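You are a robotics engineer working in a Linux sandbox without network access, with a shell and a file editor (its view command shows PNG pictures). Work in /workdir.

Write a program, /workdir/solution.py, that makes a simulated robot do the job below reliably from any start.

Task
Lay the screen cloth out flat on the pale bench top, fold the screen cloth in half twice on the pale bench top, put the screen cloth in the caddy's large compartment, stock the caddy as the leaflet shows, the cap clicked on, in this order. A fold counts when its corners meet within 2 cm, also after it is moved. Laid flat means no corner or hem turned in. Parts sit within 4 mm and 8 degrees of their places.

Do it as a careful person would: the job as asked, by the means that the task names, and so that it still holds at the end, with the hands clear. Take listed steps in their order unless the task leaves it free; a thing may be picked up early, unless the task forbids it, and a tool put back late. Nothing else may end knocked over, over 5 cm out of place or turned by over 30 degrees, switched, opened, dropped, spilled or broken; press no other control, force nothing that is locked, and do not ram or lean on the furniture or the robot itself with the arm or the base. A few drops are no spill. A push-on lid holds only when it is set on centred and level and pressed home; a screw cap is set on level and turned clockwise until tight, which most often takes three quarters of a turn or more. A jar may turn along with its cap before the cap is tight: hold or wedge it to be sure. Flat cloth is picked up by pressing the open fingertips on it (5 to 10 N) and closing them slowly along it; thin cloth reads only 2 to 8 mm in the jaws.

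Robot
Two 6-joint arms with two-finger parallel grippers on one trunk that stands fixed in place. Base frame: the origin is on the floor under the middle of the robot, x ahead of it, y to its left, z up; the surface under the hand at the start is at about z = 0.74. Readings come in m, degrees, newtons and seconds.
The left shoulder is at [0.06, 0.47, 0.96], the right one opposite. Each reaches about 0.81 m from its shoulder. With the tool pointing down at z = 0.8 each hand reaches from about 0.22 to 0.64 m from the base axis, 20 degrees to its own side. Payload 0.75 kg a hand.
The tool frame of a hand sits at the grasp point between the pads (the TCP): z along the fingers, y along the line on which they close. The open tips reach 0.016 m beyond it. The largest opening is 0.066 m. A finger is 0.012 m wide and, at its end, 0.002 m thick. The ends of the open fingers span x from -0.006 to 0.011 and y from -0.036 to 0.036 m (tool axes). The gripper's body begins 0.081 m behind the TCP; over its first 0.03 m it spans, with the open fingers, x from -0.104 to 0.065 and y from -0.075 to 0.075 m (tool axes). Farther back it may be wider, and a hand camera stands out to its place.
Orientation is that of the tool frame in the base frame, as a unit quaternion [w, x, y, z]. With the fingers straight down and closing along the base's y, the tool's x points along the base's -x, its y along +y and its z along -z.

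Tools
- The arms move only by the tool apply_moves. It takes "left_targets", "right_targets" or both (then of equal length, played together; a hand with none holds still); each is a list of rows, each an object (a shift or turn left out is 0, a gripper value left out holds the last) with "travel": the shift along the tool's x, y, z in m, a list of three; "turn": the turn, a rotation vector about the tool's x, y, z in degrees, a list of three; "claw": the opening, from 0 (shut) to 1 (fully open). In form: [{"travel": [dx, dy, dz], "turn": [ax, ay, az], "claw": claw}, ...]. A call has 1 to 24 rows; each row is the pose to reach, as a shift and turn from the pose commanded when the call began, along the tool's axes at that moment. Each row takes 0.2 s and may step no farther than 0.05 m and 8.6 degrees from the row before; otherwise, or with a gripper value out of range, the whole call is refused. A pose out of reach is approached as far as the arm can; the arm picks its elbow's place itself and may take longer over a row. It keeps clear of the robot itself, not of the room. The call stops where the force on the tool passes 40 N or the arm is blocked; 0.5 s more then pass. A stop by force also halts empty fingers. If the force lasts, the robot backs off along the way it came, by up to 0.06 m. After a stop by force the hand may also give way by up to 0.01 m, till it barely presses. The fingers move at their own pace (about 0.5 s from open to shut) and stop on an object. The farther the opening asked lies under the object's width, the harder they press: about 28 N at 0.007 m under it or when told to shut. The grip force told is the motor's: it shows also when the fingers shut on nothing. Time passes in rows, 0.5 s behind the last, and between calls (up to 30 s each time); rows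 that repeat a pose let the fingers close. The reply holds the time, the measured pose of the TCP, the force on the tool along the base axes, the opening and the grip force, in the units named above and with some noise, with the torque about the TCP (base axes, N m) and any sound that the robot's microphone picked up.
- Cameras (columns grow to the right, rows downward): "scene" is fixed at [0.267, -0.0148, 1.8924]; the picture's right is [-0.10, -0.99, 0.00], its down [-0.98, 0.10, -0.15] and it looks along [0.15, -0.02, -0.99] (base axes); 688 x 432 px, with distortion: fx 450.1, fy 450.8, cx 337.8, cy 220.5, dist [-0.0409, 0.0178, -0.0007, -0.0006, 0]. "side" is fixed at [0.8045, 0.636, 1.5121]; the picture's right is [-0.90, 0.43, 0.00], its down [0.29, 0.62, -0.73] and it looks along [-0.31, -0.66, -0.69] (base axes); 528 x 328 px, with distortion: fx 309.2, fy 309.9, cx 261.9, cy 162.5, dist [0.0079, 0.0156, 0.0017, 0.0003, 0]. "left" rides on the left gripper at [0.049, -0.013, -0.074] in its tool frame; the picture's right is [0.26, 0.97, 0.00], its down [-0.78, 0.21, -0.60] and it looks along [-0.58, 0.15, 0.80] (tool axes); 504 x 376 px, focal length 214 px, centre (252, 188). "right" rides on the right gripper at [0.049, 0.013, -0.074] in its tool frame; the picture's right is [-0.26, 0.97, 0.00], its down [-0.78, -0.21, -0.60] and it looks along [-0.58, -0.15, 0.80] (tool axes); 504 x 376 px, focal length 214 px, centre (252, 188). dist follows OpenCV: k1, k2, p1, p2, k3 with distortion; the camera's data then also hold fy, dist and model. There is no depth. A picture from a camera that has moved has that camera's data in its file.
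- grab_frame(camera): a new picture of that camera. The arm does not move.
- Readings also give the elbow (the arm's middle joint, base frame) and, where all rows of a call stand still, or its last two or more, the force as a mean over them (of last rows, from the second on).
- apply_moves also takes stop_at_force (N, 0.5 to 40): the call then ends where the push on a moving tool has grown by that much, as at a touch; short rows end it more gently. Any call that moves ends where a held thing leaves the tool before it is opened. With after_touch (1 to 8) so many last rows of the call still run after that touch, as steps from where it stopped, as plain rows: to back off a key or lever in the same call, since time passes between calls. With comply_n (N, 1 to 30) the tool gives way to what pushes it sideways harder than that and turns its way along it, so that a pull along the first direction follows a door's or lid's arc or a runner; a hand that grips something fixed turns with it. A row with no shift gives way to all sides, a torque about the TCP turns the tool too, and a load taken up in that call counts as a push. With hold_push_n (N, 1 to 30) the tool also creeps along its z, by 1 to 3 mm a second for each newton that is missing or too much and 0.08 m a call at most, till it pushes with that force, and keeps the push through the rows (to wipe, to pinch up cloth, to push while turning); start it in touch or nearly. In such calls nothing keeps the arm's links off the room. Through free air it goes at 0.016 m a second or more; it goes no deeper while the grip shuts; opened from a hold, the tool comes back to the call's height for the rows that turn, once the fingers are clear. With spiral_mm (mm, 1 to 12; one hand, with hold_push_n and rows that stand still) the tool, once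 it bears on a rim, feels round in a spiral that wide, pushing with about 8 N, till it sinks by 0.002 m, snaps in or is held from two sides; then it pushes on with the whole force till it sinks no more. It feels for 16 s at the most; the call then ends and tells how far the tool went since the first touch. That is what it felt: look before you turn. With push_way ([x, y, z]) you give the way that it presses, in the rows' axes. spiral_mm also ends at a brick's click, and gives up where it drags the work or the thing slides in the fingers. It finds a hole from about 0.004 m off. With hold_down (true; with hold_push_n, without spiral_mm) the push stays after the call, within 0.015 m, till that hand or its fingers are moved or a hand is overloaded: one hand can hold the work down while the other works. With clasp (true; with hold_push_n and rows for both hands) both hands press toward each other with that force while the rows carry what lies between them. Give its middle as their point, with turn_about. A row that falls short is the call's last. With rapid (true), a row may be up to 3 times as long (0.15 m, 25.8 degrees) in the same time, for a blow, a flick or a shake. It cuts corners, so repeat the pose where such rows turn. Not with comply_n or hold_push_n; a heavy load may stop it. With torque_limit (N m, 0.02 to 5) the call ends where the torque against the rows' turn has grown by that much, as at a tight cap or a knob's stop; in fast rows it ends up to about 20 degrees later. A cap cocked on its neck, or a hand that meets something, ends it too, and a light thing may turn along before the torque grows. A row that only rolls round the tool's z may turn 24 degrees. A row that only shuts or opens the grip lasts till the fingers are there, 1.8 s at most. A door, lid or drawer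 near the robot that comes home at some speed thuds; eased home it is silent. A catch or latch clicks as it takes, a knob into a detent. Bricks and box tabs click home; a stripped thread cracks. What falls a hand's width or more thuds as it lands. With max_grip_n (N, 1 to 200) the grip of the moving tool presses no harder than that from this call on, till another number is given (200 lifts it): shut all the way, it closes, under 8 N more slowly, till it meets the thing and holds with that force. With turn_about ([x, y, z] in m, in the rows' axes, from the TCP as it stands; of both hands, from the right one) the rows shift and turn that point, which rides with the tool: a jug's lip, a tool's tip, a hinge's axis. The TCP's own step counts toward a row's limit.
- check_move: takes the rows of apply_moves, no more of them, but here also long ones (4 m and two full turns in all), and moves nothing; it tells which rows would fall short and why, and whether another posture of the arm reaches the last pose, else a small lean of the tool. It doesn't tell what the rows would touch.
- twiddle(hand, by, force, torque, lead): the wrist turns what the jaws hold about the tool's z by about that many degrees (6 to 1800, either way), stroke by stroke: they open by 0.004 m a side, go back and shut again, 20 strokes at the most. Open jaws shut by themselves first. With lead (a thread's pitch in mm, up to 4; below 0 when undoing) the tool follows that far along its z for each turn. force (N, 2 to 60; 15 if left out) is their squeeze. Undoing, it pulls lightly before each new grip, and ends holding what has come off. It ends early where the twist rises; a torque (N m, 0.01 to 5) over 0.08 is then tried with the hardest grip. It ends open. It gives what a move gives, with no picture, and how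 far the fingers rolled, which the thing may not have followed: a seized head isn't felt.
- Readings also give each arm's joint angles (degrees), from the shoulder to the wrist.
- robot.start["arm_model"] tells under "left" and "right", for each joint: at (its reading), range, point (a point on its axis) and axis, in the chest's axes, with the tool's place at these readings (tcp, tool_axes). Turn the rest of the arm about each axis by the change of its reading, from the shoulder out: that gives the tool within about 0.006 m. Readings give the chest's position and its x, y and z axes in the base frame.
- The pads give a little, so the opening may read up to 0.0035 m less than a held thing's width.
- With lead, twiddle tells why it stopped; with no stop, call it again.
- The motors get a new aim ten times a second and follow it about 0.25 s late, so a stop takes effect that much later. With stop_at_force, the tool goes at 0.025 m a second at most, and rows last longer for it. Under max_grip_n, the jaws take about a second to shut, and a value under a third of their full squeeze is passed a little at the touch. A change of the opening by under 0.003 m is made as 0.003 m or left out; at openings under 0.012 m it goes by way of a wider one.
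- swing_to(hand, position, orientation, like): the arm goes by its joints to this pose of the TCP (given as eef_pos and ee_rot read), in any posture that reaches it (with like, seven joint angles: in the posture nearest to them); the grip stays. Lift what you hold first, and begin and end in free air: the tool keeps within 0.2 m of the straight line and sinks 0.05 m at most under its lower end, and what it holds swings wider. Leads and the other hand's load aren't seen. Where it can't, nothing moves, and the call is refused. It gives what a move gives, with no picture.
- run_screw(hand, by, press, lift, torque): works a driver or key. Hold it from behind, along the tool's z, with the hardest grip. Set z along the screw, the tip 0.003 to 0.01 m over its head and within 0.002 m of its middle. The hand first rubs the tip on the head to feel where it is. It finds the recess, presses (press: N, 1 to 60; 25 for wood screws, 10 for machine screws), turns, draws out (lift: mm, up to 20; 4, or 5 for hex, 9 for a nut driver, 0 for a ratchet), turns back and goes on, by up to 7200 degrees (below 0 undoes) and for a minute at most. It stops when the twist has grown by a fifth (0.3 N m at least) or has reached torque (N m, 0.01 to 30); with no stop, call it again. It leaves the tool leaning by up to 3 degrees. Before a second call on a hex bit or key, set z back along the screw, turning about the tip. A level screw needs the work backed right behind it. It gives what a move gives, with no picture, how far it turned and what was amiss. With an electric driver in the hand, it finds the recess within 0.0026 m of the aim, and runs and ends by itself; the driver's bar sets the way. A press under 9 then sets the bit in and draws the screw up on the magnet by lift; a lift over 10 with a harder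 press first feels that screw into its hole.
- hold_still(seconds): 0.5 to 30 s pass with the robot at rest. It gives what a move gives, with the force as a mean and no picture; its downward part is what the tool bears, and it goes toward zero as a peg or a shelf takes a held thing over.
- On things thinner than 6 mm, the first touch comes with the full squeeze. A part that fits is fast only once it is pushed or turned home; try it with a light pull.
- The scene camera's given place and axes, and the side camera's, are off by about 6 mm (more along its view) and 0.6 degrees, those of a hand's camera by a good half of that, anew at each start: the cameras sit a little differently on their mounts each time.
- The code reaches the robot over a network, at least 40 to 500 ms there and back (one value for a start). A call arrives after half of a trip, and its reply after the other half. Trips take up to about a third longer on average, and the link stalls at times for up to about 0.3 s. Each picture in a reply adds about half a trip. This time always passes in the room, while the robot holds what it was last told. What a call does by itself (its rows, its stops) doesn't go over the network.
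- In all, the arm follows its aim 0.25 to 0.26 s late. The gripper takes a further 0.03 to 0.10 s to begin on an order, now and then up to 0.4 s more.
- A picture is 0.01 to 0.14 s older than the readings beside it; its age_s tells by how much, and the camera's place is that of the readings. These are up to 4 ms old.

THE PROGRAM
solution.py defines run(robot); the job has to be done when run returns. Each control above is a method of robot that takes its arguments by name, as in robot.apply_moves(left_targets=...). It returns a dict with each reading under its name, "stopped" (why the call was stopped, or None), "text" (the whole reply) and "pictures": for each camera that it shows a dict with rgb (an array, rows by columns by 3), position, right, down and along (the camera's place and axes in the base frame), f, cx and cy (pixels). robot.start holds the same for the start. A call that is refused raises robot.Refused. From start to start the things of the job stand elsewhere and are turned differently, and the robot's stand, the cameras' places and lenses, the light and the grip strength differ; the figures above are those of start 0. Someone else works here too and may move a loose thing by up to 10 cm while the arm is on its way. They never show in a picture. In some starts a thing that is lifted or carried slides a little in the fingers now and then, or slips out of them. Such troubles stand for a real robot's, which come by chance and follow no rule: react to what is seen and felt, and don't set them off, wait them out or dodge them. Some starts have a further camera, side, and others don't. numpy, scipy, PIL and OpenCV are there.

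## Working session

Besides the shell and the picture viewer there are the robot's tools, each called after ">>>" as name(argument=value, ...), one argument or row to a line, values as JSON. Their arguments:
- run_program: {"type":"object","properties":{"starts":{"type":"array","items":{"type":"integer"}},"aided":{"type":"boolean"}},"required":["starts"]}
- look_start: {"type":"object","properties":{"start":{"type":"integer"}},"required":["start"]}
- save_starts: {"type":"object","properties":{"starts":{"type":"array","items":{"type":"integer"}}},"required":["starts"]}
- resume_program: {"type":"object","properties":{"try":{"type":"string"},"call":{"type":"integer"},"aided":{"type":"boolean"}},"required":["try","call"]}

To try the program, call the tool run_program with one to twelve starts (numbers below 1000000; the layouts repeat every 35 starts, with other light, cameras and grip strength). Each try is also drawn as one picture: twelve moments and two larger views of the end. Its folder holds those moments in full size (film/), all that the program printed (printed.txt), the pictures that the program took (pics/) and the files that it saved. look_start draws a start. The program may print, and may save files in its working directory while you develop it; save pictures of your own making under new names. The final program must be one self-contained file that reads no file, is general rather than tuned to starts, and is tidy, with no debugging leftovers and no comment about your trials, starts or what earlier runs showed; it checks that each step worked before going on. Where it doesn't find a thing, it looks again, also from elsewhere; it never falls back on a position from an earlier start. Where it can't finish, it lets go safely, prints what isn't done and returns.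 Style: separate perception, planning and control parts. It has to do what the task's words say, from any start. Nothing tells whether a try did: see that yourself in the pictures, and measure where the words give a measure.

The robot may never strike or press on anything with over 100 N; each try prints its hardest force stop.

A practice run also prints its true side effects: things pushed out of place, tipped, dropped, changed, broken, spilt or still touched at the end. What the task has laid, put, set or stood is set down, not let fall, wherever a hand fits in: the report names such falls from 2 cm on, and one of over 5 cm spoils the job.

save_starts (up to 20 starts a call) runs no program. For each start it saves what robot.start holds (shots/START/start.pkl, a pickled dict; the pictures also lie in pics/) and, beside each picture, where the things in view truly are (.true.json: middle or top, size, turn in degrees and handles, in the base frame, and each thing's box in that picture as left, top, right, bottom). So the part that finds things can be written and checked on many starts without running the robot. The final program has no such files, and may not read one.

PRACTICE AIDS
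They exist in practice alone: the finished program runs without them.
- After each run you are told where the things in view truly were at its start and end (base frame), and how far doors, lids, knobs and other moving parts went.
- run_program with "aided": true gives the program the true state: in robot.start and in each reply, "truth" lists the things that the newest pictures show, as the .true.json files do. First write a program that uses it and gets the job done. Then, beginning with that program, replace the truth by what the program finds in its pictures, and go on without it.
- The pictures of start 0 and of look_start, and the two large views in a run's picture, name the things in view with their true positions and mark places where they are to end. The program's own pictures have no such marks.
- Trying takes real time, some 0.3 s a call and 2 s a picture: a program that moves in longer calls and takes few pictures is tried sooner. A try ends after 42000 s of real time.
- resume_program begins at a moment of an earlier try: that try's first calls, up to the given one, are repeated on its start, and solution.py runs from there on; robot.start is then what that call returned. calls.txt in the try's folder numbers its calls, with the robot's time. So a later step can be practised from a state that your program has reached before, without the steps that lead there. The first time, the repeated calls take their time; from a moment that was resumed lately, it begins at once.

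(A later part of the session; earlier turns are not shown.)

```bash
cd /workdir/dev; python3 - <<'E'
from ed import *
sub('src/63_cloth_jobs.py',('''        raise Trouble("no hand can get at the cloth")
    look_at_cloth(rig, bench)
''','''        raise Trouble("no hand can get at the cloth")
    look_at_cloth(rig, bench)
    if bench.cloth.share > 0.88 and bench.cloth.depth(bench.cloth.frame()).min() > -0.011:
        smooth(rig, bench)
'''))
E
cat > t9.py <<'E'
import re
class Enough(Exception): pass
def start_no():
    m=re.search(r'start(\d+)',os.getcwd()); return int(m[1]) if m else None
def peek(rig):
    rig.robot.grab_frame(camera='right'); return tc()*1000
def trace(rig,tag,order,way,sides=('right',),pic=None):
    if pic: shot(rig.look(pic),tag.replace(' ','_')); C=tc()*1000
    else: C=peek(rig)
    tip=np.mean([rig.arms[s].pose.tip for s in sides],0)*1000; b=-direction(way); rt=np.array([b[1],-b[0]]); I=lambda a:np.round(a).astype(int)
    log('TR',tag,'u',I((C[order,:2]-tip[:2])@b),'v',I((C[order,:2]-tip[:2])@rt),'z',I(C[order,2]-740),'tipz %.0f'%(tip[2]-740),'max %.0f'%length(C[:,None]-C[None]).max(),'top %.0f'%(1000*TRUTH['screen cloth']['top_z']-740),'w',[rig.arms[s].width for s in sides])
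def first(rig,bench):
    grips,paths,way=needed(plan_first_fold(rig.errors,bench)); key,tw=bar_between(grips,0.035); F=tc()
    r=np.argsort(F[:,:2]@direction(key[3])); f=lambda i:F[i,:2]@direction(key[3]+90); order=sorted(r[:2],key=f)+sorted(r[2:],key=f)   # Lb Lt Rb Rt
    pinch(rig,grips); top=np.r_[key[:2],BENCH_Z+FOLD_HANG+0.045,key[3:]]
    follow(rig,bar_paths(rig.errors,[key,top],tw)); rig.robot.hold_still(seconds=1); trace(rig,'F1 hang',order,key[3]-90,SIDES)
    for name,steps in (('graze',[(0.24,0.141),(0.19,0.10),(0.09,0.085),(0,0.01)]),('plain',paying_out(FOLD_HANG,0.01,0.015))):
        lay=plan_bar_lay(rig.errors,bench,top,tw,Trail(steps,sheet_shape(key[4],0.15),TOWARDS,(0.31,-0.1)))
        if not lay: log('no lay',name); continue
        follow(rig,lay[0]); way=lay[1]; trace(rig,'F1 '+name,order,way,SIDES)
        if name!='plain': follow(rig,{s:p[::-1] for s,p in lay[0].items()})
    release(rig,SIDES); bench.fold_faces=direction(way); look_at_cloth(rig,bench)
    log('STEP fold it in half',lies_folded(bench.cloth,1),mm(bench.cloth.box())); stage_hook(rig,bench,2)
    return [order[3],order[2],order[0],order[1]]
LAYS=dict(up=[(0.2,0.145,0),(0.119,0.109,0),(0.062,0.071,0),(0,0.01,0)],
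          graze=[(0.26,0.145,0),(0.2,0.10,0),(0.09,0.085,0),(0,0.01,0)],
          late=[(0.2,0.145,0),(0.119,0.109,0),(0.062,0.071,0),(0.02,0.03,10),(0,0.012,46)],
          r80=[(0.19,0.135,80),(0.119,0.10,80),(0.062,0.066,70),(0.02,0.036,56),(0,0.012,46)],
          low=[(0.24,0.145,30),(0.19,0.105,30),(0.1,0.03,30),(0,0.012,30)],
          r45=[(0.19,0.141,45),(0.119,0.109,45),(0.062,0.071,45),(0,0.012,45)])
def lay_path(rig,bench,grip,here,steps,beyond=0.0):
    e=rig.errors['right']; trail=Trail([s[:2] for s in steps],sheet_shape(CLOTH_SIDE/2,steps[1][0]+0.03,0.05),{w:((w+90)/15)**2 for w in range(-100,-69,10)})
    g=Grid(bench.place(0.09,0.78),bench.place(0.28,0.5),0.02); ends=g.xy.reshape(-1,2); O=resampled(np.array(trail.shape),0.03); S=[]
    for w,c in trail.ways.items():
        room=room_at(bench,ends[:,None]+O@rot_z(w)[:2,:2].T).min(1); st=ends-steps[0][0]*direction(w)
        S+=[(k,i,w) for i,k in enumerate(c+(np.maximum(0.015-room,0)/0.008)**2+(np.maximum(lean_to_reach('right',at_height(st,BENCH_Z+0.14))-steps[0][2],0)/25)**2+length(ends-[0.4,-0.3]))]
    for k,i,w in sorted(S)[:250]:
        keys=[trailing(grip,ends[i]-b*direction(w),h,w,r) for b,h,r in steps]; far=trailing(grip,ends[i]+beyond*direction(w),steps[-1][1]-0.003,w,steps[-1][2])
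        if not paths_clear({'right':hand_path(e,[far])},bench.solids()): continue
        up=hand_path(e,filled_in([here,[*(0.5*np.array(here[:2])+0.5*np.array(keys[0][:2])),BENCH_Z+0.165,*keys[0][3:5],here[5]*0.5],[*keys[0][:2],BENCH_Z+0.16,*keys[0][3:]],keys[0]])); down=hand_path(e,filled_in(keys))
        if paths_clear({'right':up},bench.solids()) and paths_clear({'right':down},bench.solids()): return up,down,keys[-1],w
def pin(rig,bench,place):
    e=rig.errors['left']
    for turn in (0,40,-40,80):
        yaw=heading(place-SHOULDER['left'][:2])+turn
        for more in (0,15):
            p=Pinch(place,yaw,level_tilt('left',at_height(place,BENCH_Z-0.005),yaw)+more,0.0)
            if p.possible(e,bench.solids()) and min(arms_apart({'left':q,'right':rig.arms['right'].goal}) for q in (p.above(0),p.hovering(e)))>0.02 and transit({s:a.goal for s,a in rig.arms.items()},{'left':p.hovering(e)},0.25):
                come_down(rig,{'left':p},(0.013,0.009,0.006,0.004)); bear_down(rig,['left'],3.0); log('pinned',mm(place),p.tilt,rig.arms['left'].force.round(),mm(rig.arms['left'].pose.tip-p.above(0).tip)); return True
    log('no pin',mm(place))
def second(rig,bench,order,n):
    e=rig.errors['right']; middle,inward=bench.cloth.side_facing(bench.fold_faces)
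    places=[middle+w*inward for w in (0.022,0.049,0.076,0.103)[:3+n%2]]
    last=pinches(e,Spot(places[-1],heading(inward),0),bench.solids())[0]
    grips=[replace(last,place=p,opening=0.035 if i else 0.05) for i,p in enumerate(places)]
    crease(rig,'right',grips); here=[*last.key(SPINE_LIFT),0]; log('grips',len(grips))
    follow(rig,{'right':hand_path(e,filled_in([here,[*last.key(0.16),0]]))}); here=[*last.key(0.16),0]; rig.robot.hold_still(seconds=1); trace(rig,'F2 hang',order,wrap(last.yaw,180)-90)
    for name,steps in LAYS.items():
        P=lay_path(rig,bench,last,here,steps,0.03*(name=='r45'))
        if not P: log('no lay',name); continue
        up,down,here,way=P; follow(rig,{'right':up+[up[-1]]*3}); trace(rig,'F2 pre_'+name,order,way)
        follow(rig,{'right':down}); trace(rig,'F2 '+name,order,way,pic='right'); log('at',mm(here[:2]),way)
    b=-direction(way); at=np.array(here[:2]); roll=abs(here[5]); hand=rig.arms['right'].goal
    if pin(rig,bench,at+0.082*b):
        trace(rig,'F2 pinned',order,way)
        for k in (1,2):
            rig.move('right',hand.shifted(np.r_[-0.011*k*b,0]),speed=0.03); trace(rig,'F2 braked%d'%k,order,way); log('force',rig.arms['right'].force.round(),mm(rig.arms['right'].pose.tip-hand.tip))
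        at=rig.arms['right'].pose.tip[:2]; rig.move('right',hand.shifted(np.r_[at-hand.tip[:2],0]),speed=0.03)
        lift_off(rig,['left']); rig.stow('left')
    slip_out(rig,'right'); bench.fold_faces=-b; look_at_cloth(rig,bench); layers(bench,order)
    log('STEP fold it in half again',lies_folded(bench.cloth,2),mm(bench.cloth.box())); checkpoint(rig,'st3_%d'%(rig.robot.n+1),faces=bench.fold_faces,order=order)
    return last,at,roll
def carry(rig,bench,order,n,last,at,roll):
    e=rig.errors['right']; m,b=bench.cloth.side_facing(bench.fold_faces); way=heading(-b); apex=at-b*((at-m)@b); apex=apex-b*bench.cloth.depth(apex)[0]
    r=np.radians(roll); pose=lambda back,h,w:hand_path(e,[trailing(last,apex+(back+w/2*np.cos(r))*b,h+w/2*np.sin(r),way,roll)])[0]
    W=0.05; D=0.024; L=lambda w:D-w*np.cos(r)
    rig.travel({'right':pose(L(W),0.15,W)},openings={'right':W}); rig.move('right',pose(L(W)-0.005,0.02,W)); rig.play({'right':[pose(L(W)-0.005,h,W) for h in (0.012,0.007,0.004,0.003,0.003)]})
    trace(rig,'CA down',order,way,pic='right'); log('tip off',mm(rig.arms['right'].pose.tip-rig.arms['right'].goal.tip))
    pinned=(n//2)%2 and pin(rig,bench,apex+0.1*b)
    ws=np.linspace(W,0,11)[1:]; rig.play({'right':[pose(L(w),0.003+0.004*(w<0.012),w) for w in ws]+[pose(D,0.007,0)]*2},{'right':ws}); trace(rig,'CA shut',order,way,pic='right')
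    if pinned: lift_off(rig,['left']); rig.stow('left')
    box=bench.compartment(); off=float(np.clip((apex-m)@direction(way+90),-0.04,0.04))
    keys=[trailing(last,apex+D*b,0.007,way,roll),trailing(last,apex-0.0*b,0.05,way,45)]
    keys+=[trailing(last,box.place((off,a)),h,box.yaw-90,q) for a,h,q in ((0.11,0.06,45),(-0.03,0.055,45),(-0.062,0.02,32))]
    path=hand_path(e,filled_in(keys)); log('carry clear',paths_clear({'right':path},bench.solids()),'pinned',pinned)
    follow(rig,{'right':path}); way=box.yaw-90; trace(rig,'CA in',order,way,pic='right')
    slip_out(rig,'right'); bench.fold_faces=direction(way); look_at_cloth(rig,bench); layers(bench,order); log('STEP put it in the caddy',lies_in_caddy(bench),mm(bench.cloth.box()))
_spread=spread_once
def spread_once(rig,*a):
    if rig.reply['t']>820: raise Enough()
    return _spread(rig,*a)
def experiments(rig,bench,n):
    order=first(rig,bench); carry(rig,bench,order,n,*second(rig,bench,order,n))
def run(robot):
    rig=begin(robot)
    try:
        bench=find_bench(rig,get_ready(rig)); checkpoint(rig,'ready'); n=int(1e4*abs(robot.start['left_eef_pos'][1]+robot.start['right_eef_pos'][0])) if start_no() is None else start_no(); log('variant',n%4,os.getcwd())
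        for part in PARTS: search(rig,bench,part)
        look_at_cloth(rig,bench); lay_flat(rig,bench); log('STEP lay the cloth out flat',lies_flat(bench.cloth),mm(bench.cloth.box())); stage_hook(rig,bench,1)
        experiments(rig,bench,n)
    except Exception: log(traceback.format_exc())
    log('real',time.time()-T0)
E
cat > dry.py <<'E'
# kinematic stand-in for catching bugs: imports /workdir/solution.py
import sys,os,importlib.util,numpy as np
os.makedirs('/tmp/dry',exist_ok=True); os.chdir('/tmp/dry'); open('log.txt','w').close()
sp=importlib.util.spec_from_file_location('S','/workdir/solution.py'); S=importlib.util.module_from_spec(sp); sys.modules['S']=S; sp.loader.exec_module(S)
class Fake:
    class Refused(Exception): pass
    def __init__(s):
        s.p={k:S.stowed(k) for k in S.SIDES}; s.w={k:0.066 for k in S.SIDES}; s.t=0; s.C=[[0.28,0.03,0.741],[0.574,0.03,0.741],[0.574,-0.264,0.741],[0.28,-0.264,0.741]]; s.start=s.r()
    def r(s):
        d=dict(t=s.t,stopped=None,text='',truth=[dict(name='screen cloth',own_corners=s.C,top_z=0.75,lies_open=1)])
        for k in S.SIDES:
            p=S.forward(k,S.RIG[0].arms[k].aim) if S.RIG[0] and S.RIG[0].robot._r is s else s.p[k]
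            d.update({k+'_eef_pos':p.place.tolist(),k+'_ee_rot':S.quaternion(p.axes),k+'_gripper_width':max(s.w[k],0.0032),k+'_contact_force':[0,0,0]})
        return d
    def apply_moves(s,**kw):
        for k in S.SIDES:
            rows=kw.get(k+'_targets')
            if rows:
                assert len(rows)<=24; n=len(rows)
                for r in rows: s.w[k]=r.get('claw',s.w[k]/0.066)*0.066
        s.t+=0.2*n+0.9; return s.r()
    def swing_to(s,**kw): s.t+=1.5; return s.r()
    def hold_still(s,seconds): s.t+=seconds; return s.r()
    def grab_frame(s,camera):
        p=S.stowed('left'); a=p.axes@S.CAMERA_AXES['left']
        return {**s.r(),'pictures':{camera:dict(rgb=np.zeros((376,504,3),np.uint8),position=p.place,right=a[:,0],down=a[:,1],along=a[:,2],f=214,cx=252,cy=188)}}
def bench_at(dx=0,dy=0):
    b=S.Bench.__new__(S.Bench); b.corner=np.array([0.25+dx,0.48+dy]); b.tray=S.replace(S.TRAY,middle=np.array([0.33+dx,0.18+dy])); b.caddy=S.replace(S.CADDY,middle=np.array([0.5+dx,-0.435+dy])); b.cloth=None
    b.loose={S.BRUSH:S.resting(S.BRUSH,b.tray.middle,0.744)}; b.seated=[]; b.failed={p:[] for p in S.PARTS}; b.fold_faces=None; return b
def rect(m,way,l,w): return S.Outline(np.array(m)+np.array([[l/2,w/2],[-l/2,w/2],[-l/2,-w/2],[l/2,-w/2]])@S.rot_z(way)[:2,:2].T)
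def make():
    S.RIG[0]=None; rig=S.begin(Fake()); rig.scene_pose=S.stowed('left')
    for a in rig.arms.values(): a.in_step=True
    return rig
E
cat > d9.py <<'E'
from dry import *
import traceback,time
for dx,dy,n in ((0,0,3),(0.05,0.1,2),(-0.05,-0.05,3),(0.05,-0.05,0),(-0.05,0.1,1)):
    rig=make(); b=bench_at(dx,dy); b.cloth=rect((0.43+dx,-0.12+dy),0,0.294,0.294); st=[0]; last=[None]
    def rel(f):
        def g(rig,s): last[0]=np.mean([rig.arms[k].pose.tip[:2] for k in ([s] if isinstance(s,str) else s)],0); return f(rig,s)
        return g
    if not hasattr(S,'_r'): S._r=(S.release,S.slip_out)
    S.release,S.slip_out=map(rel,S._r)
    def look(rig,b):
        rig.stow(*S.SIDES); st[0]+=1; b.cloth=rect(last[0]-0.06*b.fold_faces,S.heading(b.fold_faces),0.145,0.294 if st[0]==1 else 0.147)
    S.look_at_cloth=look; t=time.time(); S.log('=====',dx,dy)
    try: S.experiments(rig,b,n)
    except Exception: S.log(traceback.format_exc())
    S.log('cpu',time.time()-t)
print(''.join(l[:200] for l in open('log.txt') if not any(k in l for k in (' TR ','pinched','hold','site','CHECK','LAYERS','force','tip off'))))
E
python3 build.py dbg.py t9.py; python3 d9.py
```

```text
[0 t0] ===== 0 0
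[21 t44] STEP fold it in half True [145.0, 294.0]
[41 t85] grips 4
[48 t92] at [410.0, -260.0] -90
[52 t100] at [390.0, -260.0] -90
[56 t107] at [410.0, -240.0] -90
[60 t115] at [410.0, -180.0] -90
[64 t122] at [410.0, -260.0] -90
[68 t129] at [410.0, -140.0] -90
[72 t139] pinned [410.0, -58.0] 14.0 [0 0 0] [0.0, 0.0, 4.0]
[85 t161] STEP fold it in half again True [145.0, 147.0]
[94 t181] pinned [410.0, -74.5] 31.0 [0 0 0] [0.0, -0.0, 4.0]
[100 t194] carry clear True pinned True
[105 t207] STEP put it in the caddy True [145.0, 147.0]
[105 t207] cpu 1.6950759887695312
[0 t0] ===== 0.05 0.1
[21 t45] STEP fold it in half True [145.0, 294.0]
[37 t78] grips 3
[44 t86] at [400.0, -160.0] -90
[48 t93] at [400.0, -160.0] -90
[52 t101] at [440.0, -140.0] -80
[56 t109] at [400.0, -80.0] -90
[60 t115] at [400.0, -160.0] -90
[64 t122] at [400.0, -40.0] -90
[68 t132] pinned [400.0, 42.0] 15.0 [0 0 0] [-0.0, 0.0, 4.0]
[81 t154] STEP fold it in half again True [145.0, 147.0]
[90 t174] pinned [400.0, 25.5] 0.0 [0 0 0] [-0.0, 0.0, 4.0]
[96 t186] carry clear True pinned True
[101 t199] STEP put it in the caddy True [145.0, 147.0]
[101 t199] cpu 1.854219675064087
[0 t0] ===== -0.05 -0.05
[21 t46] STEP fold it in half True [145.0, 294.0]
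[41 t86] grips 4
[48 t94] at [400.0, -290.0] -90
[52 t102] at [400.0, -290.0] -90
[56 t109] at [400.0, -290.0] -90
[60 t117] at [400.0, -230.0] -90
[64 t124] at [400.0, -290.0] -90
[68 t131] at [400.0, -190.0] -90
[72 t141] pinned [400.0, -108.0] 39.0 [0 0 0] [0.0, -0.0, 4.0]
[85 t164] STEP fold it in half again True [145.0, 147.0]
[94 t183] pinned [400.0, -124.5] 43.0 [0 0 0] [-0.0, 0.0, 4.0]
[100 t196] carry clear True pinned True
[105 t209] STEP put it in the caddy True [145.0, 147.0]
[105 t209] cpu 1.719118356704712
[0 t0] ===== 0.05 -0.05
[21 t44] STEP fold it in half True [145.0, 294.0]
[37 t77] grips 3
[44 t85] at [400.0, -290.0] -90
[48 t93] at [400.0, -290.0] -90
[52 t100] at [460.0, -290.0] -90
[56 t108] at [400.0, -230.0] -90
[60 t115] at [400.0, -290.0] -90
[64 t122] at [400.0, -190.0] -90
[68 t132] pinned [400.0, -108.0] 39.0 [0 0 0] [0.0, -0.0, 4.0]
[81 t155] STEP fold it in half again True [145.0, 147.0]
[88 t168] carry clear True pinned 0
[94 t183] STEP put it in the caddy True [145.0, 147.0]
[94 t183] cpu 1.3807165622711182
[0 t0] ===== -0.05 0.1
[21 t45] STEP fold it in half True [145.0, 294.0]
[41 t85] grips 4
[48 t93] at [340.0, -160.0] -90
[52 t100] at [300.0, -160.0] -90
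[56 t108] at [360.0, -140.0] -90
[60 t116] at [400.0, -80.0] -90
[64 t122] at [400.0, -160.0] -90
[68 t130] at [400.0, -40.0] -90
[72 t139] pinned [400.0, 42.0] 15.0 [0 0 0] [-0.0, -0.0, 4.0]
[85 t161] STEP fold it in half again True [145.0, 147.0]
[92 t174] carry clear True pinned 0
[97 t187] STEP put it in the caddy True [145.0, 147.0]
[97 t187] cpu 1.439655065536499
```

```bash
cd /workdir/dev; python3 - <<'E'
from ed import *
sub('dev/t9.py',("        experiments(rig,bench,n)\n","        experiments(rig,bench,n); stock_caddy(rig,bench); log('ALL STOCKED')\n"),
("def experiments(","""_handle=handle
def handle(rig,*a):
    if rig.reply['t']>1030: raise Enough()
    return _handle(rig,*a)
def experiments("""))
E
python3 build.py dbg.py t9.py; python3 -m pyflakes ../solution.py 2>&1 | head
```

```text
python3.13: No module named pyflakes
```

>>> run_program(
  starts=[1,3,4,7,10,14,17,19,22,24,29,33],
  aided=true,
)

```text
start 1: the program ran to its end; ended at 827 s after 382 calls; force stops 0; side effects: none; picture: runs/054_start1/film.png
truly, at the start (base frame, m): screen cloth middle [0.544, 0.173, 0.762], its own corners [[0.637, 0.151, 0.763], [0.614, 0.193, 0.741], [0.478, 0.248, 0.741], [0.562, 0.098, 0.741]], 24% lying open; pale bench top top [0.695, -0.09, 0.74], turned 90.0 degrees; caddy's large compartment top [0.514, -0.385, 0.744], turned -90.0 degrees; screen cleaner middle [0.485, 0.303, 0.799], turned 158.0 degrees; dusting brush middle [0.38, 0.235, 0.8], turned -90.0 degrees; swab tube middle [0.535, -0.053, 0.785], turned -95.0 degrees; air bulb middle [0.323, 0.094, 0.801], turned -54.0 degrees; pump cap middle [0.321, 0.168, 0.755], turned -66.0 degrees; supplies tray middle [0.38, 0.23, 0.749], turned -90.0 degrees
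truly, at the end (base frame, m): screen cloth middle [0.457, -0.068, 0.743], its own corners [[0.569, -0.214, 0.741], [0.539, 0.052, 0.741], [0.323, 0.08, 0.741], [0.331, -0.198, 0.753]], 85% lying open; pale bench top top [0.695, -0.09, 0.74], turned 90.0 degrees; caddy's large compartment top [0.514, -0.385, 0.744], turned -90.0 degrees; screen cleaner middle [0.485, 0.303, 0.799], turned 158.0 degrees; dusting brush middle [0.38, 0.235, 0.8], turned -90.0 degrees; swab tube middle [0.553, 0.469, 0.785], turned -93.0 degrees; air bulb middle [0.436, 0.427, 0.801], turned -10.0 degrees; pump cap middle [0.351, 0.47, 0.755], turned -20.0 degrees; supplies tray middle [0.38, 0.23, 0.749], turned -90.0 degrees

start 3: the program ran to its end; ended at 824 s after 385 calls; force stops 0; side effects: screen cloth is still touched; picture: runs/054_start3/film.png
truly, at the start (base frame, m): screen cloth middle [0.51, 0.218, 0.76], its own corners [[0.61, 0.237, 0.745], [0.56, 0.239, 0.741], [0.438, 0.306, 0.741], [0.532, 0.154, 0.764]], 25% lying open; pale bench top top [0.645, -0.09, 0.74], turned 90.0 degrees; caddy's large compartment top [0.464, -0.385, 0.744], turned -90.0 degrees; screen cleaner middle [0.33, 0.328, 0.803], turned -90.0 degrees; dusting brush middle [0.33, 0.235, 0.8], turned -90.0 degrees; swab tube middle [0.456, 0.14, 0.785], turned -113.0 degrees; air bulb middle [0.297, 0.411, 0.801], turned -24.0 degrees; pump cap middle [0.492, 0.33, 0.755], turned 81.0 degrees; supplies tray middle [0.33, 0.23, 0.749], turned -90.0 degrees
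truly, at the end (base frame, m): screen cloth middle [0.36, -0.101, 0.746], its own corners [[0.42, -0.227, 0.762], [0.424, -0.244, 0.741], [0.418, 0.046, 0.741], [0.419, 0.027, 0.756]], 47% lying open; pale bench top top [0.645, -0.09, 0.74], turned 90.0 degrees; caddy's large compartment top [0.464, -0.385, 0.744], turned -90.0 degrees; screen cleaner middle [0.33, 0.328, 0.803], turned -90.0 degrees; dusting brush middle [0.33, 0.235, 0.8], turned -90.0 degrees; swab tube middle [0.465, 0.365, 0.785], turned -68.0 degrees; air bulb middle [0.297, 0.411, 0.801], turned -24.0 degrees; pump cap middle [0.489, 0.466, 0.755], turned 97.0 degrees; cleaning caddy middle [0.5, -0.385, 0.758], turned -90.0 degrees; supplies tray middle [0.33, 0.23, 0.749], turned -90.0 degrees; caddy leaflet middle [0.806, -0.108, 0.873], turned -85.0 degrees

start 4: the program ran to its end; ended at 1042 s after 495 calls; force stops 0; side effects: none; picture: runs/054_start4/film.png
truly, at the start (base frame, m): screen cloth middle [0.479, 0.085, 0.761], its own corners [[0.567, 0.136, 0.755], [0.532, 0.135, 0.743], [0.39, 0.124, 0.741], [0.523, -0.035, 0.743]], 24% lying open; pale bench top top [0.595, -0.14, 0.74], turned 90.0 degrees; caddy's large compartment top [0.414, -0.435, 0.744], turned -90.0 degrees; screen cleaner middle [0.366, 0.272, 0.799], turned 130.0 degrees; dusting brush middle [0.273, 0.193, 0.8], turned -88.0 degrees; swab tube middle [0.413, 0.188, 0.785], turned 77.0 degrees; air bulb middle [0.346, -0.037, 0.801], turned 64.0 degrees; pump cap middle [0.367, 0.13, 0.755], turned 56.0 degrees; supplies tray middle [0.273, 0.188, 0.749], turned -88.0 degrees
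truly, at the end (base frame, m): screen cloth middle [0.402, -0.44, 0.752], its own corners [[0.436, -0.353, 0.762], [0.438, -0.364, 0.766], [0.467, -0.37, 0.745], [0.437, -0.353, 0.745]], 25% lying open; pale bench top top [0.595, -0.14, 0.74], turned 90.0 degrees; caddy's large compartment top [0.414, -0.435, 0.744], turned -90.0 degrees; screen cleaner middle [0.553, -0.359, 0.803], turned 62.0 degrees; dusting brush middle [0.273, 0.193, 0.8], turned -88.0 degrees; swab tube middle [0.414, 0.417, 0.785], turned 108.0 degrees; air bulb middle [0.312, 0.376, 0.801], turned 112.0 degrees; pump cap middle [0.553, -0.359, 0.852], turned -58.0 degrees; supplies tray middle [0.273, 0.188, 0.749], turned -88.0 degrees

start 7: the program ran to its end; ended at 1035 s after 529 calls; force stops 0; side effects: none; picture: runs/054_start7/film.png
truly, at the start (base frame, m): screen cloth middle [0.461, 0.15, 0.759], its own corners [[0.574, 0.163, 0.753], [0.499, 0.198, 0.741], [0.377, 0.23, 0.741], [0.488, 0.053, 0.748]], 26% lying open; pale bench top top [0.595, -0.09, 0.74], turned 90.0 degrees; caddy's large compartment top [0.414, -0.385, 0.744], turned -90.0 degrees; screen cleaner middle [0.367, 0.367, 0.799], turned -87.0 degrees; dusting brush middle [0.28, 0.235, 0.8], turned -90.0 degrees; swab tube middle [0.355, 0.059, 0.785], turned -14.0 degrees; air bulb middle [0.34, 0.272, 0.801], turned -26.0 degrees; pump cap middle [0.32, -0.019, 0.755], turned 44.0 degrees; supplies tray middle [0.28, 0.23, 0.749], turned -90.0 degrees
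truly, at the end (base frame, m): screen cloth middle [0.405, -0.383, 0.754], its own corners [[0.464, -0.319, 0.751], [0.454, -0.32, 0.747], [0.463, -0.315, 0.745], [0.463, -0.313, 0.752]], 22% lying open; pale bench top top [0.595, -0.09, 0.74], turned 90.0 degrees; caddy's large compartment top [0.414, -0.385, 0.744], turned -90.0 degrees; screen cleaner middle [0.552, -0.308, 0.803], turned -147.0 degrees; dusting brush middle [0.28, 0.235, 0.8], turned -90.0 degrees; swab tube middle [0.435, 0.465, 0.785], turned 46.0 degrees; air bulb middle [0.34, 0.272, 0.801], turned -26.0 degrees; pump cap middle [0.336, -0.057, 0.755], turned 76.0 degrees; supplies tray middle [0.28, 0.23, 0.749], turned -90.0 degrees

start 10: the program ran to its end; ended at 1052 s after 465 calls; force stops 0; side effects: none; picture: runs/054_start10/film.png
truly, at the start (base frame, m): screen cloth middle [0.474, 0.214, 0.756], its own corners [[0.576, 0.226, 0.75], [0.52, 0.238, 0.741], [0.42, 0.309, 0.741], [0.487, 0.138, 0.745]], 24% lying open; pale bench top top [0.645, -0.14, 0.74], turned 90.0 degrees; caddy's large compartment top [0.464, -0.435, 0.744], turned -90.0 degrees; screen cleaner middle [0.282, 0.184, 0.799], turned -47.0 degrees; dusting brush middle [0.343, 0.186, 0.8], turned -90.0 degrees; swab tube middle [0.377, 0.003, 0.785], turned 53.0 degrees; air bulb middle [0.323, 0.283, 0.805], turned 165.0 degrees; pump cap middle [0.426, 0.105, 0.755], turned -147.0 degrees; supplies tray middle [0.343, 0.181, 0.749], turned -90.0 degrees
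truly, at the end (base frame, m): screen cloth middle [0.469, -0.425, 0.752], its own corners [[0.548, -0.377, 0.752], [0.534, -0.37, 0.745], [0.538, -0.358, 0.748], [0.535, -0.357, 0.752]], 24% lying open; pale bench top top [0.645, -0.14, 0.74], turned 90.0 degrees; caddy's large compartment top [0.464, -0.435, 0.744], turned -90.0 degrees; screen cleaner middle [0.603, -0.359, 0.803], turned -109.0 degrees; dusting brush middle [0.343, 0.186, 0.8], turned -90.0 degrees; swab tube middle [0.344, 0.417, 0.785], turned 98.0 degrees; air bulb middle [0.323, 0.283, 0.805], turned 165.0 degrees; pump cap middle [0.429, 0.414, 0.755], turned -30.0 degrees; supplies tray middle [0.343, 0.181, 0.749], turned -90.0 degrees

start 14: the program ran to its end; ended at 1062 s after 546 calls; force stops 0; side effects: none; picture: runs/054_start14/film.png
truly, at the start (base frame, m): screen cloth middle [0.519, 0.09, 0.757], its own corners [[0.632, 0.109, 0.747], [0.574, 0.131, 0.741], [0.459, 0.154, 0.741], [0.518, -0.058, 0.755]], 33% lying open; pale bench top top [0.645, -0.14, 0.74], turned 90.0 degrees; caddy's large compartment top [0.464, -0.435, 0.744], turned -90.0 degrees; screen cleaner middle [0.312, 0.353, 0.799], turned -164.0 degrees; dusting brush middle [0.318, 0.165, 0.8], turned -92.0 degrees; swab tube middle [0.295, 0.08, 0.789], turned -117.0 degrees; air bulb middle [0.409, 0.055, 0.801], turned 52.0 degrees; pump cap middle [0.501, 0.192, 0.755], turned 163.0 degrees; supplies tray middle [0.317, 0.16, 0.749], turned -92.0 degrees; cleaning caddy middle [0.5, -0.435, 0.758], turned -90.0 degrees
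truly, at the end (base frame, m): screen cloth middle [0.461, -0.435, 0.75], its own corners [[0.526, -0.367, 0.746], [0.521, -0.366, 0.745], [0.537, -0.378, 0.764], [0.527, -0.365, 0.747]], 25% lying open; pale bench top top [0.645, -0.14, 0.74], turned 90.0 degrees; caddy's large compartment top [0.464, -0.435, 0.744], turned -90.0 degrees; screen cleaner middle [0.603, -0.359, 0.803], turned 138.0 degrees; dusting brush middle [0.603, -0.406, 0.8], turned -92.0 degrees; swab tube middle [0.42, 0.395, 0.785], turned -72.0 degrees; air bulb middle [0.438, 0.276, 0.801], turned 41.0 degrees; pump cap middle [0.603, -0.359, 0.852], turned -180.0 degrees; supplies tray middle [0.317, 0.16, 0.749], turned -92.0 degrees

start 17: the program ran to its end; ended at 1124 s after 547 calls; force stops 0; side effects: none; picture: runs/054_start17/film.png
truly, at the start (base frame, m): screen cloth middle [0.498, 0.191, 0.757], its own corners [[0.613, 0.16, 0.756], [0.559, 0.209, 0.741], [0.435, 0.287, 0.746], [0.409, 0.077, 0.749]], 30% lying open; pale bench top top [0.645, -0.09, 0.74], turned 90.0 degrees; caddy's large compartment top [0.464, -0.385, 0.744], turned -90.0 degrees; screen cleaner middle [0.488, 0.049, 0.799], turned 48.0 degrees; dusting brush middle [0.33, 0.235, 0.8], turned -90.0 degrees; swab tube middle [0.362, 0.051, 0.785], turned 152.0 degrees; air bulb middle [0.431, 0.303, 0.801], turned -142.0 degrees; pump cap middle [0.274, 0.293, 0.755], turned -122.0 degrees; supplies tray middle [0.33, 0.23, 0.749], turned -90.0 degrees; cleaning caddy middle [0.5, -0.385, 0.758], turned -90.0 degrees
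truly, at the end (base frame, m): screen cloth middle [0.473, -0.377, 0.752], its own corners [[0.544, -0.312, 0.751], [0.542, -0.322, 0.762], [0.555, -0.321, 0.745], [0.539, -0.312, 0.746]], 27% lying open; pale bench top top [0.645, -0.09, 0.74], turned 90.0 degrees; caddy's large compartment top [0.464, -0.385, 0.744], turned -90.0 degrees; screen cleaner middle [0.542, 0.47, 0.799], turned 93.0 degrees; dusting brush middle [0.33, 0.235, 0.8], turned -90.0 degrees; swab tube middle [0.484, 0.369, 0.785], turned -163.0 degrees; air bulb middle [0.423, 0.469, 0.801], turned -97.0 degrees; pump cap middle [0.274, 0.293, 0.755], turned -122.0 degrees; supplies tray middle [0.33, 0.23, 0.749], turned -90.0 degrees

start 19: the program ran to its end; ended at 1115 s after 542 calls; force stops 0; side effects: none; picture: runs/054_start19/film.png
truly, at the start (base frame, m): screen cloth middle [0.438, 0.072, 0.758], its own corners [[0.557, 0.074, 0.752], [0.485, 0.112, 0.742], [0.398, 0.177, 0.741], [0.415, -0.048, 0.768]], 30% lying open; pale bench top top [0.645, -0.19, 0.74], turned 90.0 degrees; caddy's large compartment top [0.464, -0.485, 0.744], turned -90.0 degrees; screen cleaner middle [0.344, 0.313, 0.799], turned -1.0 degrees; dusting brush middle [0.33, 0.135, 0.8], turned -90.0 degrees; swab tube middle [0.478, 0.137, 0.785], turned 43.0 degrees; air bulb middle [0.485, 0.197, 0.801], turned -95.0 degrees; pump cap middle [0.517, 0.028, 0.755], turned 122.0 degrees; supplies tray middle [0.33, 0.13, 0.749], turned -90.0 degrees
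truly, at the end (base frame, m): screen cloth middle [0.459, -0.487, 0.754], its own corners [[0.507, -0.412, 0.746], [0.508, -0.411, 0.748], [0.51, -0.415, 0.748], [0.503, -0.42, 0.745]], 22% lying open; pale bench top top [0.645, -0.19, 0.74], turned 90.0 degrees; caddy's large compartment top [0.464, -0.485, 0.744], turned -90.0 degrees; screen cleaner middle [0.344, 0.313, 0.799], turned -1.0 degrees; dusting brush middle [0.33, 0.135, 0.8], turned -90.0 degrees; swab tube middle [0.484, 0.365, 0.785], turned 118.0 degrees; air bulb middle [0.485, 0.197, 0.801], turned -95.0 degrees; pump cap middle [0.586, 0.327, 0.755], turned -148.0 degrees; supplies tray middle [0.33, 0.13, 0.749], turned -90.0 degrees

start 22: the program ran to its end; ended at 740 s after 336 calls; force stops 0; side effects: screen cloth is still touched; picture: runs/054_start22/film.png
truly, at the start (base frame, m): screen cloth middle [0.508, 0.104, 0.765], its own corners [[0.615, 0.108, 0.749], [0.547, 0.141, 0.741], [0.426, 0.148, 0.745], [0.516, -0.021, 0.778]], 24% lying open; pale bench top top [0.595, -0.19, 0.74], turned 90.0 degrees; caddy's large compartment top [0.414, -0.485, 0.744], turned -90.0 degrees; screen cleaner middle [0.45, 0.039, 0.799], turned -1.0 degrees; dusting brush middle [0.272, 0.123, 0.8], turned -93.0 degrees; swab tube middle [0.412, 0.28, 0.785], turned 40.0 degrees; air bulb middle [0.341, -0.064, 0.801], turned 13.0 degrees; pump cap middle [0.357, 0.244, 0.755], turned 87.0 degrees; supplies tray middle [0.272, 0.118, 0.749], turned -93.0 degrees
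truly, at the end (base frame, m): screen cloth middle [0.418, -0.101, 0.746], its own corners [[0.484, -0.236, 0.751], [0.483, -0.243, 0.749], [0.474, 0.045, 0.745], [0.473, 0.033, 0.752]], 47% lying open; pale bench top top [0.595, -0.19, 0.74], turned 90.0 degrees; caddy's large compartment top [0.414, -0.485, 0.744], turned -90.0 degrees; screen cleaner middle [0.49, 0.367, 0.799], turned -47.0 degrees; dusting brush middle [0.272, 0.123, 0.8], turned -93.0 degrees; swab tube middle [0.412, 0.28, 0.785], turned 40.0 degrees; air bulb middle [0.328, 0.367, 0.801], turned 28.0 degrees; pump cap middle [0.357, 0.244, 0.755], turned 87.0 degrees; supplies tray middle [0.272, 0.118, 0.749], turned -93.0 degrees; caddy leaflet middle [0.743, -0.192, 0.873], turned -86.0 degrees; cleaning caddy middle [0.45, -0.485, 0.758], turned -90.0 degrees

start 24: the program ran to its end; ended at 1071 s after 496 calls; force stops 0; side effects: none; picture: runs/054_start24/film.png
truly, at the start (base frame, m): screen cloth middle [0.471, 0.124, 0.76], its own corners [[0.578, 0.102, 0.745], [0.537, 0.136, 0.742], [0.422, 0.21, 0.741], [0.431, -0.008, 0.741]], 29% lying open; pale bench top top [0.645, -0.19, 0.74], turned 90.0 degrees; caddy's large compartment top [0.464, -0.485, 0.744], turned -90.0 degrees; screen cleaner middle [0.43, 0.305, 0.799], turned 41.0 degrees; dusting brush middle [0.336, 0.113, 0.8], turned -92.0 degrees; swab tube middle [0.365, 0.273, 0.785], turned -72.0 degrees; air bulb middle [0.314, 0.028, 0.805], turned 87.0 degrees; pump cap middle [0.497, 0.04, 0.755], turned 147.0 degrees; supplies tray middle [0.335, 0.108, 0.749], turned -92.0 degrees
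truly, at the end (base frame, m): screen cloth middle [0.464, -0.489, 0.752], its own corners [[0.51, -0.434, 0.745], [0.518, -0.406, 0.759], [0.522, -0.398, 0.745], [0.52, -0.427, 0.745]], 26% lying open; pale bench top top [0.645, -0.19, 0.74], turned 90.0 degrees; caddy's large compartment top [0.464, -0.485, 0.744], turned -90.0 degrees; screen cleaner middle [0.604, -0.409, 0.803], turned -49.0 degrees; dusting brush middle [0.603, -0.456, 0.8], turned -104.0 degrees; swab tube middle [0.365, 0.273, 0.785], turned -72.0 degrees; air bulb middle [0.327, 0.365, 0.801], turned 133.0 degrees; pump cap middle [0.604, -0.409, 0.852], turned 76.0 degrees; supplies tray middle [0.335, 0.108, 0.749], turned -92.0 degrees

start 29: the program ran to its end; ended at 953 s after 381 calls; force stops 0; side effects: none; picture: runs/054_start29/film.png
truly, at the start (base frame, m): screen cloth middle [0.476, 0.112, 0.76], its own corners [[0.583, 0.112, 0.741], [0.528, 0.139, 0.741], [0.412, 0.188, 0.741], [0.465, 0.014, 0.741]], 22% lying open; pale bench top top [0.645, -0.19, 0.74], turned 90.0 degrees; caddy's large compartment top [0.464, -0.485, 0.744], turned -90.0 degrees; screen cleaner middle [0.418, 0.122, 0.799], turned 11.0 degrees; dusting brush middle [0.357, 0.152, 0.8], turned -85.0 degrees; swab tube middle [0.409, 0.202, 0.785], turned -92.0 degrees; air bulb middle [0.355, -0.18, 0.801], turned -130.0 degrees; pump cap middle [0.269, 0.19, 0.755], turned -136.0 degrees; supplies tray middle [0.357, 0.147, 0.749], turned -85.0 degrees
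truly, at the end (base frame, m): screen cloth middle [0.422, -0.157, 0.742], its own corners [[0.576, -0.291, 0.742], [0.541, -0.019, 0.741], [0.264, -0.021, 0.741], [0.307, -0.301, 0.741]], 97% lying open; pale bench top top [0.645, -0.19, 0.74], turned 90.0 degrees; caddy's large compartment top [0.464, -0.485, 0.744], turned -90.0 degrees; screen cleaner middle [0.561, 0.366, 0.799], turned 79.0 degrees; dusting brush middle [0.357, 0.152, 0.8], turned -85.0 degrees; swab tube middle [0.403, 0.366, 0.785], turned -93.0 degrees; air bulb middle [0.303, 0.347, 0.801], turned -145.0 degrees; pump cap middle [0.269, 0.19, 0.755], turned -136.0 degrees; supplies tray middle [0.357, 0.147, 0.749], turned -85.0 degrees

start 33: the program ran to its end; ended at 915 s after 420 calls; force stops 0; side effects: none; picture: runs/054_start33/film.png
truly, at the start (base frame, m): screen cloth middle [0.527, 0.171, 0.758], its own corners [[0.63, 0.162, 0.749], [0.577, 0.188, 0.741], [0.465, 0.249, 0.741], [0.487, 0.057, 0.774]], 26% lying open; pale bench top top [0.645, -0.14, 0.74], turned 90.0 degrees; caddy's large compartment top [0.464, -0.435, 0.744], turned -90.0 degrees; screen cleaner middle [0.504, 0.048, 0.799], turned 118.0 degrees; dusting brush middle [0.33, 0.185, 0.8], turned -90.0 degrees; swab tube middle [0.275, 0.213, 0.785], turned -16.0 degrees; air bulb middle [0.38, 0.041, 0.801], turned -18.0 degrees; pump cap middle [0.416, 0.344, 0.755], turned -174.0 degrees; supplies tray middle [0.33, 0.18, 0.749], turned -90.0 degrees
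truly, at the end (base frame, m): screen cloth middle [0.433, -0.124, 0.742], its own corners [[0.311, -0.287, 0.745], [0.592, -0.249, 0.741], [0.56, 0.041, 0.741], [0.272, 0.003, 0.742]], 98% lying open; pale bench top top [0.645, -0.14, 0.74], turned 90.0 degrees; caddy's large compartment top [0.464, -0.435, 0.744], turned -90.0 degrees; screen cleaner middle [0.513, 0.413, 0.799], turned 164.0 degrees; dusting brush middle [0.33, 0.185, 0.8], turned -90.0 degrees; swab tube middle [0.275, 0.213, 0.785], turned -16.0 degrees; air bulb middle [0.35, 0.415, 0.801], turned 28.0 degrees; pump cap middle [0.416, 0.344, 0.755], turned -174.0 degrees; supplies tray middle [0.33, 0.18, 0.749], turned -90.0 degrees
```

```bash
cd /workdir/dev; python3 sum5.py 054 2>&1 | head -80
```

```text
1 | t251 0:X22 1:X22 2:X22 3:X22 4:141 5:X42 6:139 7:142 8:X42 9:136 10:135 11:X35 12:141 13:St40 14:Sa62 15:St84
3 | t170 0:26 1:133 2:Sa53 3:X55 4:X55 5:X20 6:129 7:Sa49 8:St42 9:St90 10:Da74 11:p86 12:p95/9 13:p100/10 14:k99/6F DONE t733
4 | t238 0:17 1:X18 2:136 3:Sa45 4:X45 5:St72 6:Sa78 7:Dt76 8:p92/3 9:p99/2F DONE t611
7 | t176 0:24 1:X25 2:142 3:Sa48 4:St82 5:Dt75 6:p89 7:p97/8 8:k96/5 9:Da76 10:p93/3 11:p97/5 12:Flip79 13:Dt74 14:p94/6 15:p97/6F 16:p99/6F DONE t710
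10 | t198 0:23 1:X24 2:X24 3:X25 4:135 5:Sa44 6:St95/9 7:Da79 8:p97/9 9:k97/6 10:Flip84 11:Dt73 12:p73 13:p83 14:p85 15:p98/5F 16:p100/6F DONE t770
14 | t201 0:32 1:St66 2:X68 3:Sa83 4:Dt73 5:p91/8 6:Sa85 7:Dt77 8:p93/9 9:p95/10 10:p98/8 11:k98/5F DONE t642
17 | t209 0:30 1:Sa72 2:X76 3:X75 4:X78 5:Dt66 6:p89 7:p95/14 8:p97/14 9:p98/18 10:p98/24 11:k98/18 12:Dt78 13:p92/11 14:p96/12 15:p98/11 16:k98/10 17:k98/10 18:Flip79 19:Da72 20:p84 21:p99/8F 22:k99/8F 23:k98/5F DONE t929
19 | t170 0:29 1:St83 2:Sa95/9 3:p98/7F 4:p99/8F 5:sl99/5F 6:sl98/4F 7:Dt77 8:p92/3 9:p93/6 10:p97/5 11:p100/5F 12:sl98/5F 13:sl98/5 14:Da80 15:p92/8 16:p91/5 17:p94/4 18:Flip78 19:Dt77 20:p93/4 21:Dt77 22:p93/6 23:p99/4F DONE t929
22 | t182 0:20 1:131 2:Sa41 3:St43 4:Sa48 5:St88 6:Da75 7:p77 8:p94/5 9:p96/4 10:p98/8F 11:sl99/8F 12:k99/5F DONE t656
24 | t204 0:27 1:St68 2:Sa49 3:X49 4:St94/8 5:p95/8F 6:p98/9 7:p100/7F 8:k100/5F DONE t532
29 | t317 0:30 1:131 2:Sa42 3:St77 4:Da70 5:p85 6:p86 7:p92/18 8:p94/18 9:p98/17 10:k97/17 11:Dt75 12:p95/16 13:p96/15 14:p98/15 15:k98/14 16:k97/13
33 | t172 0:28 1:140 2:Sa47 3:St96/6 4:Da71 5:p91/7 6:p97/8 7:k97/6 8:Flip79 9:Dt77 10:p96/4 11:p96/5 12:p98/5 13:Da77 14:p84 15:p88 16:p96/7 17:k96/6 18:Flip84 19:Dt74 20:p96/4 21:p97/4 22:p97/3
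```

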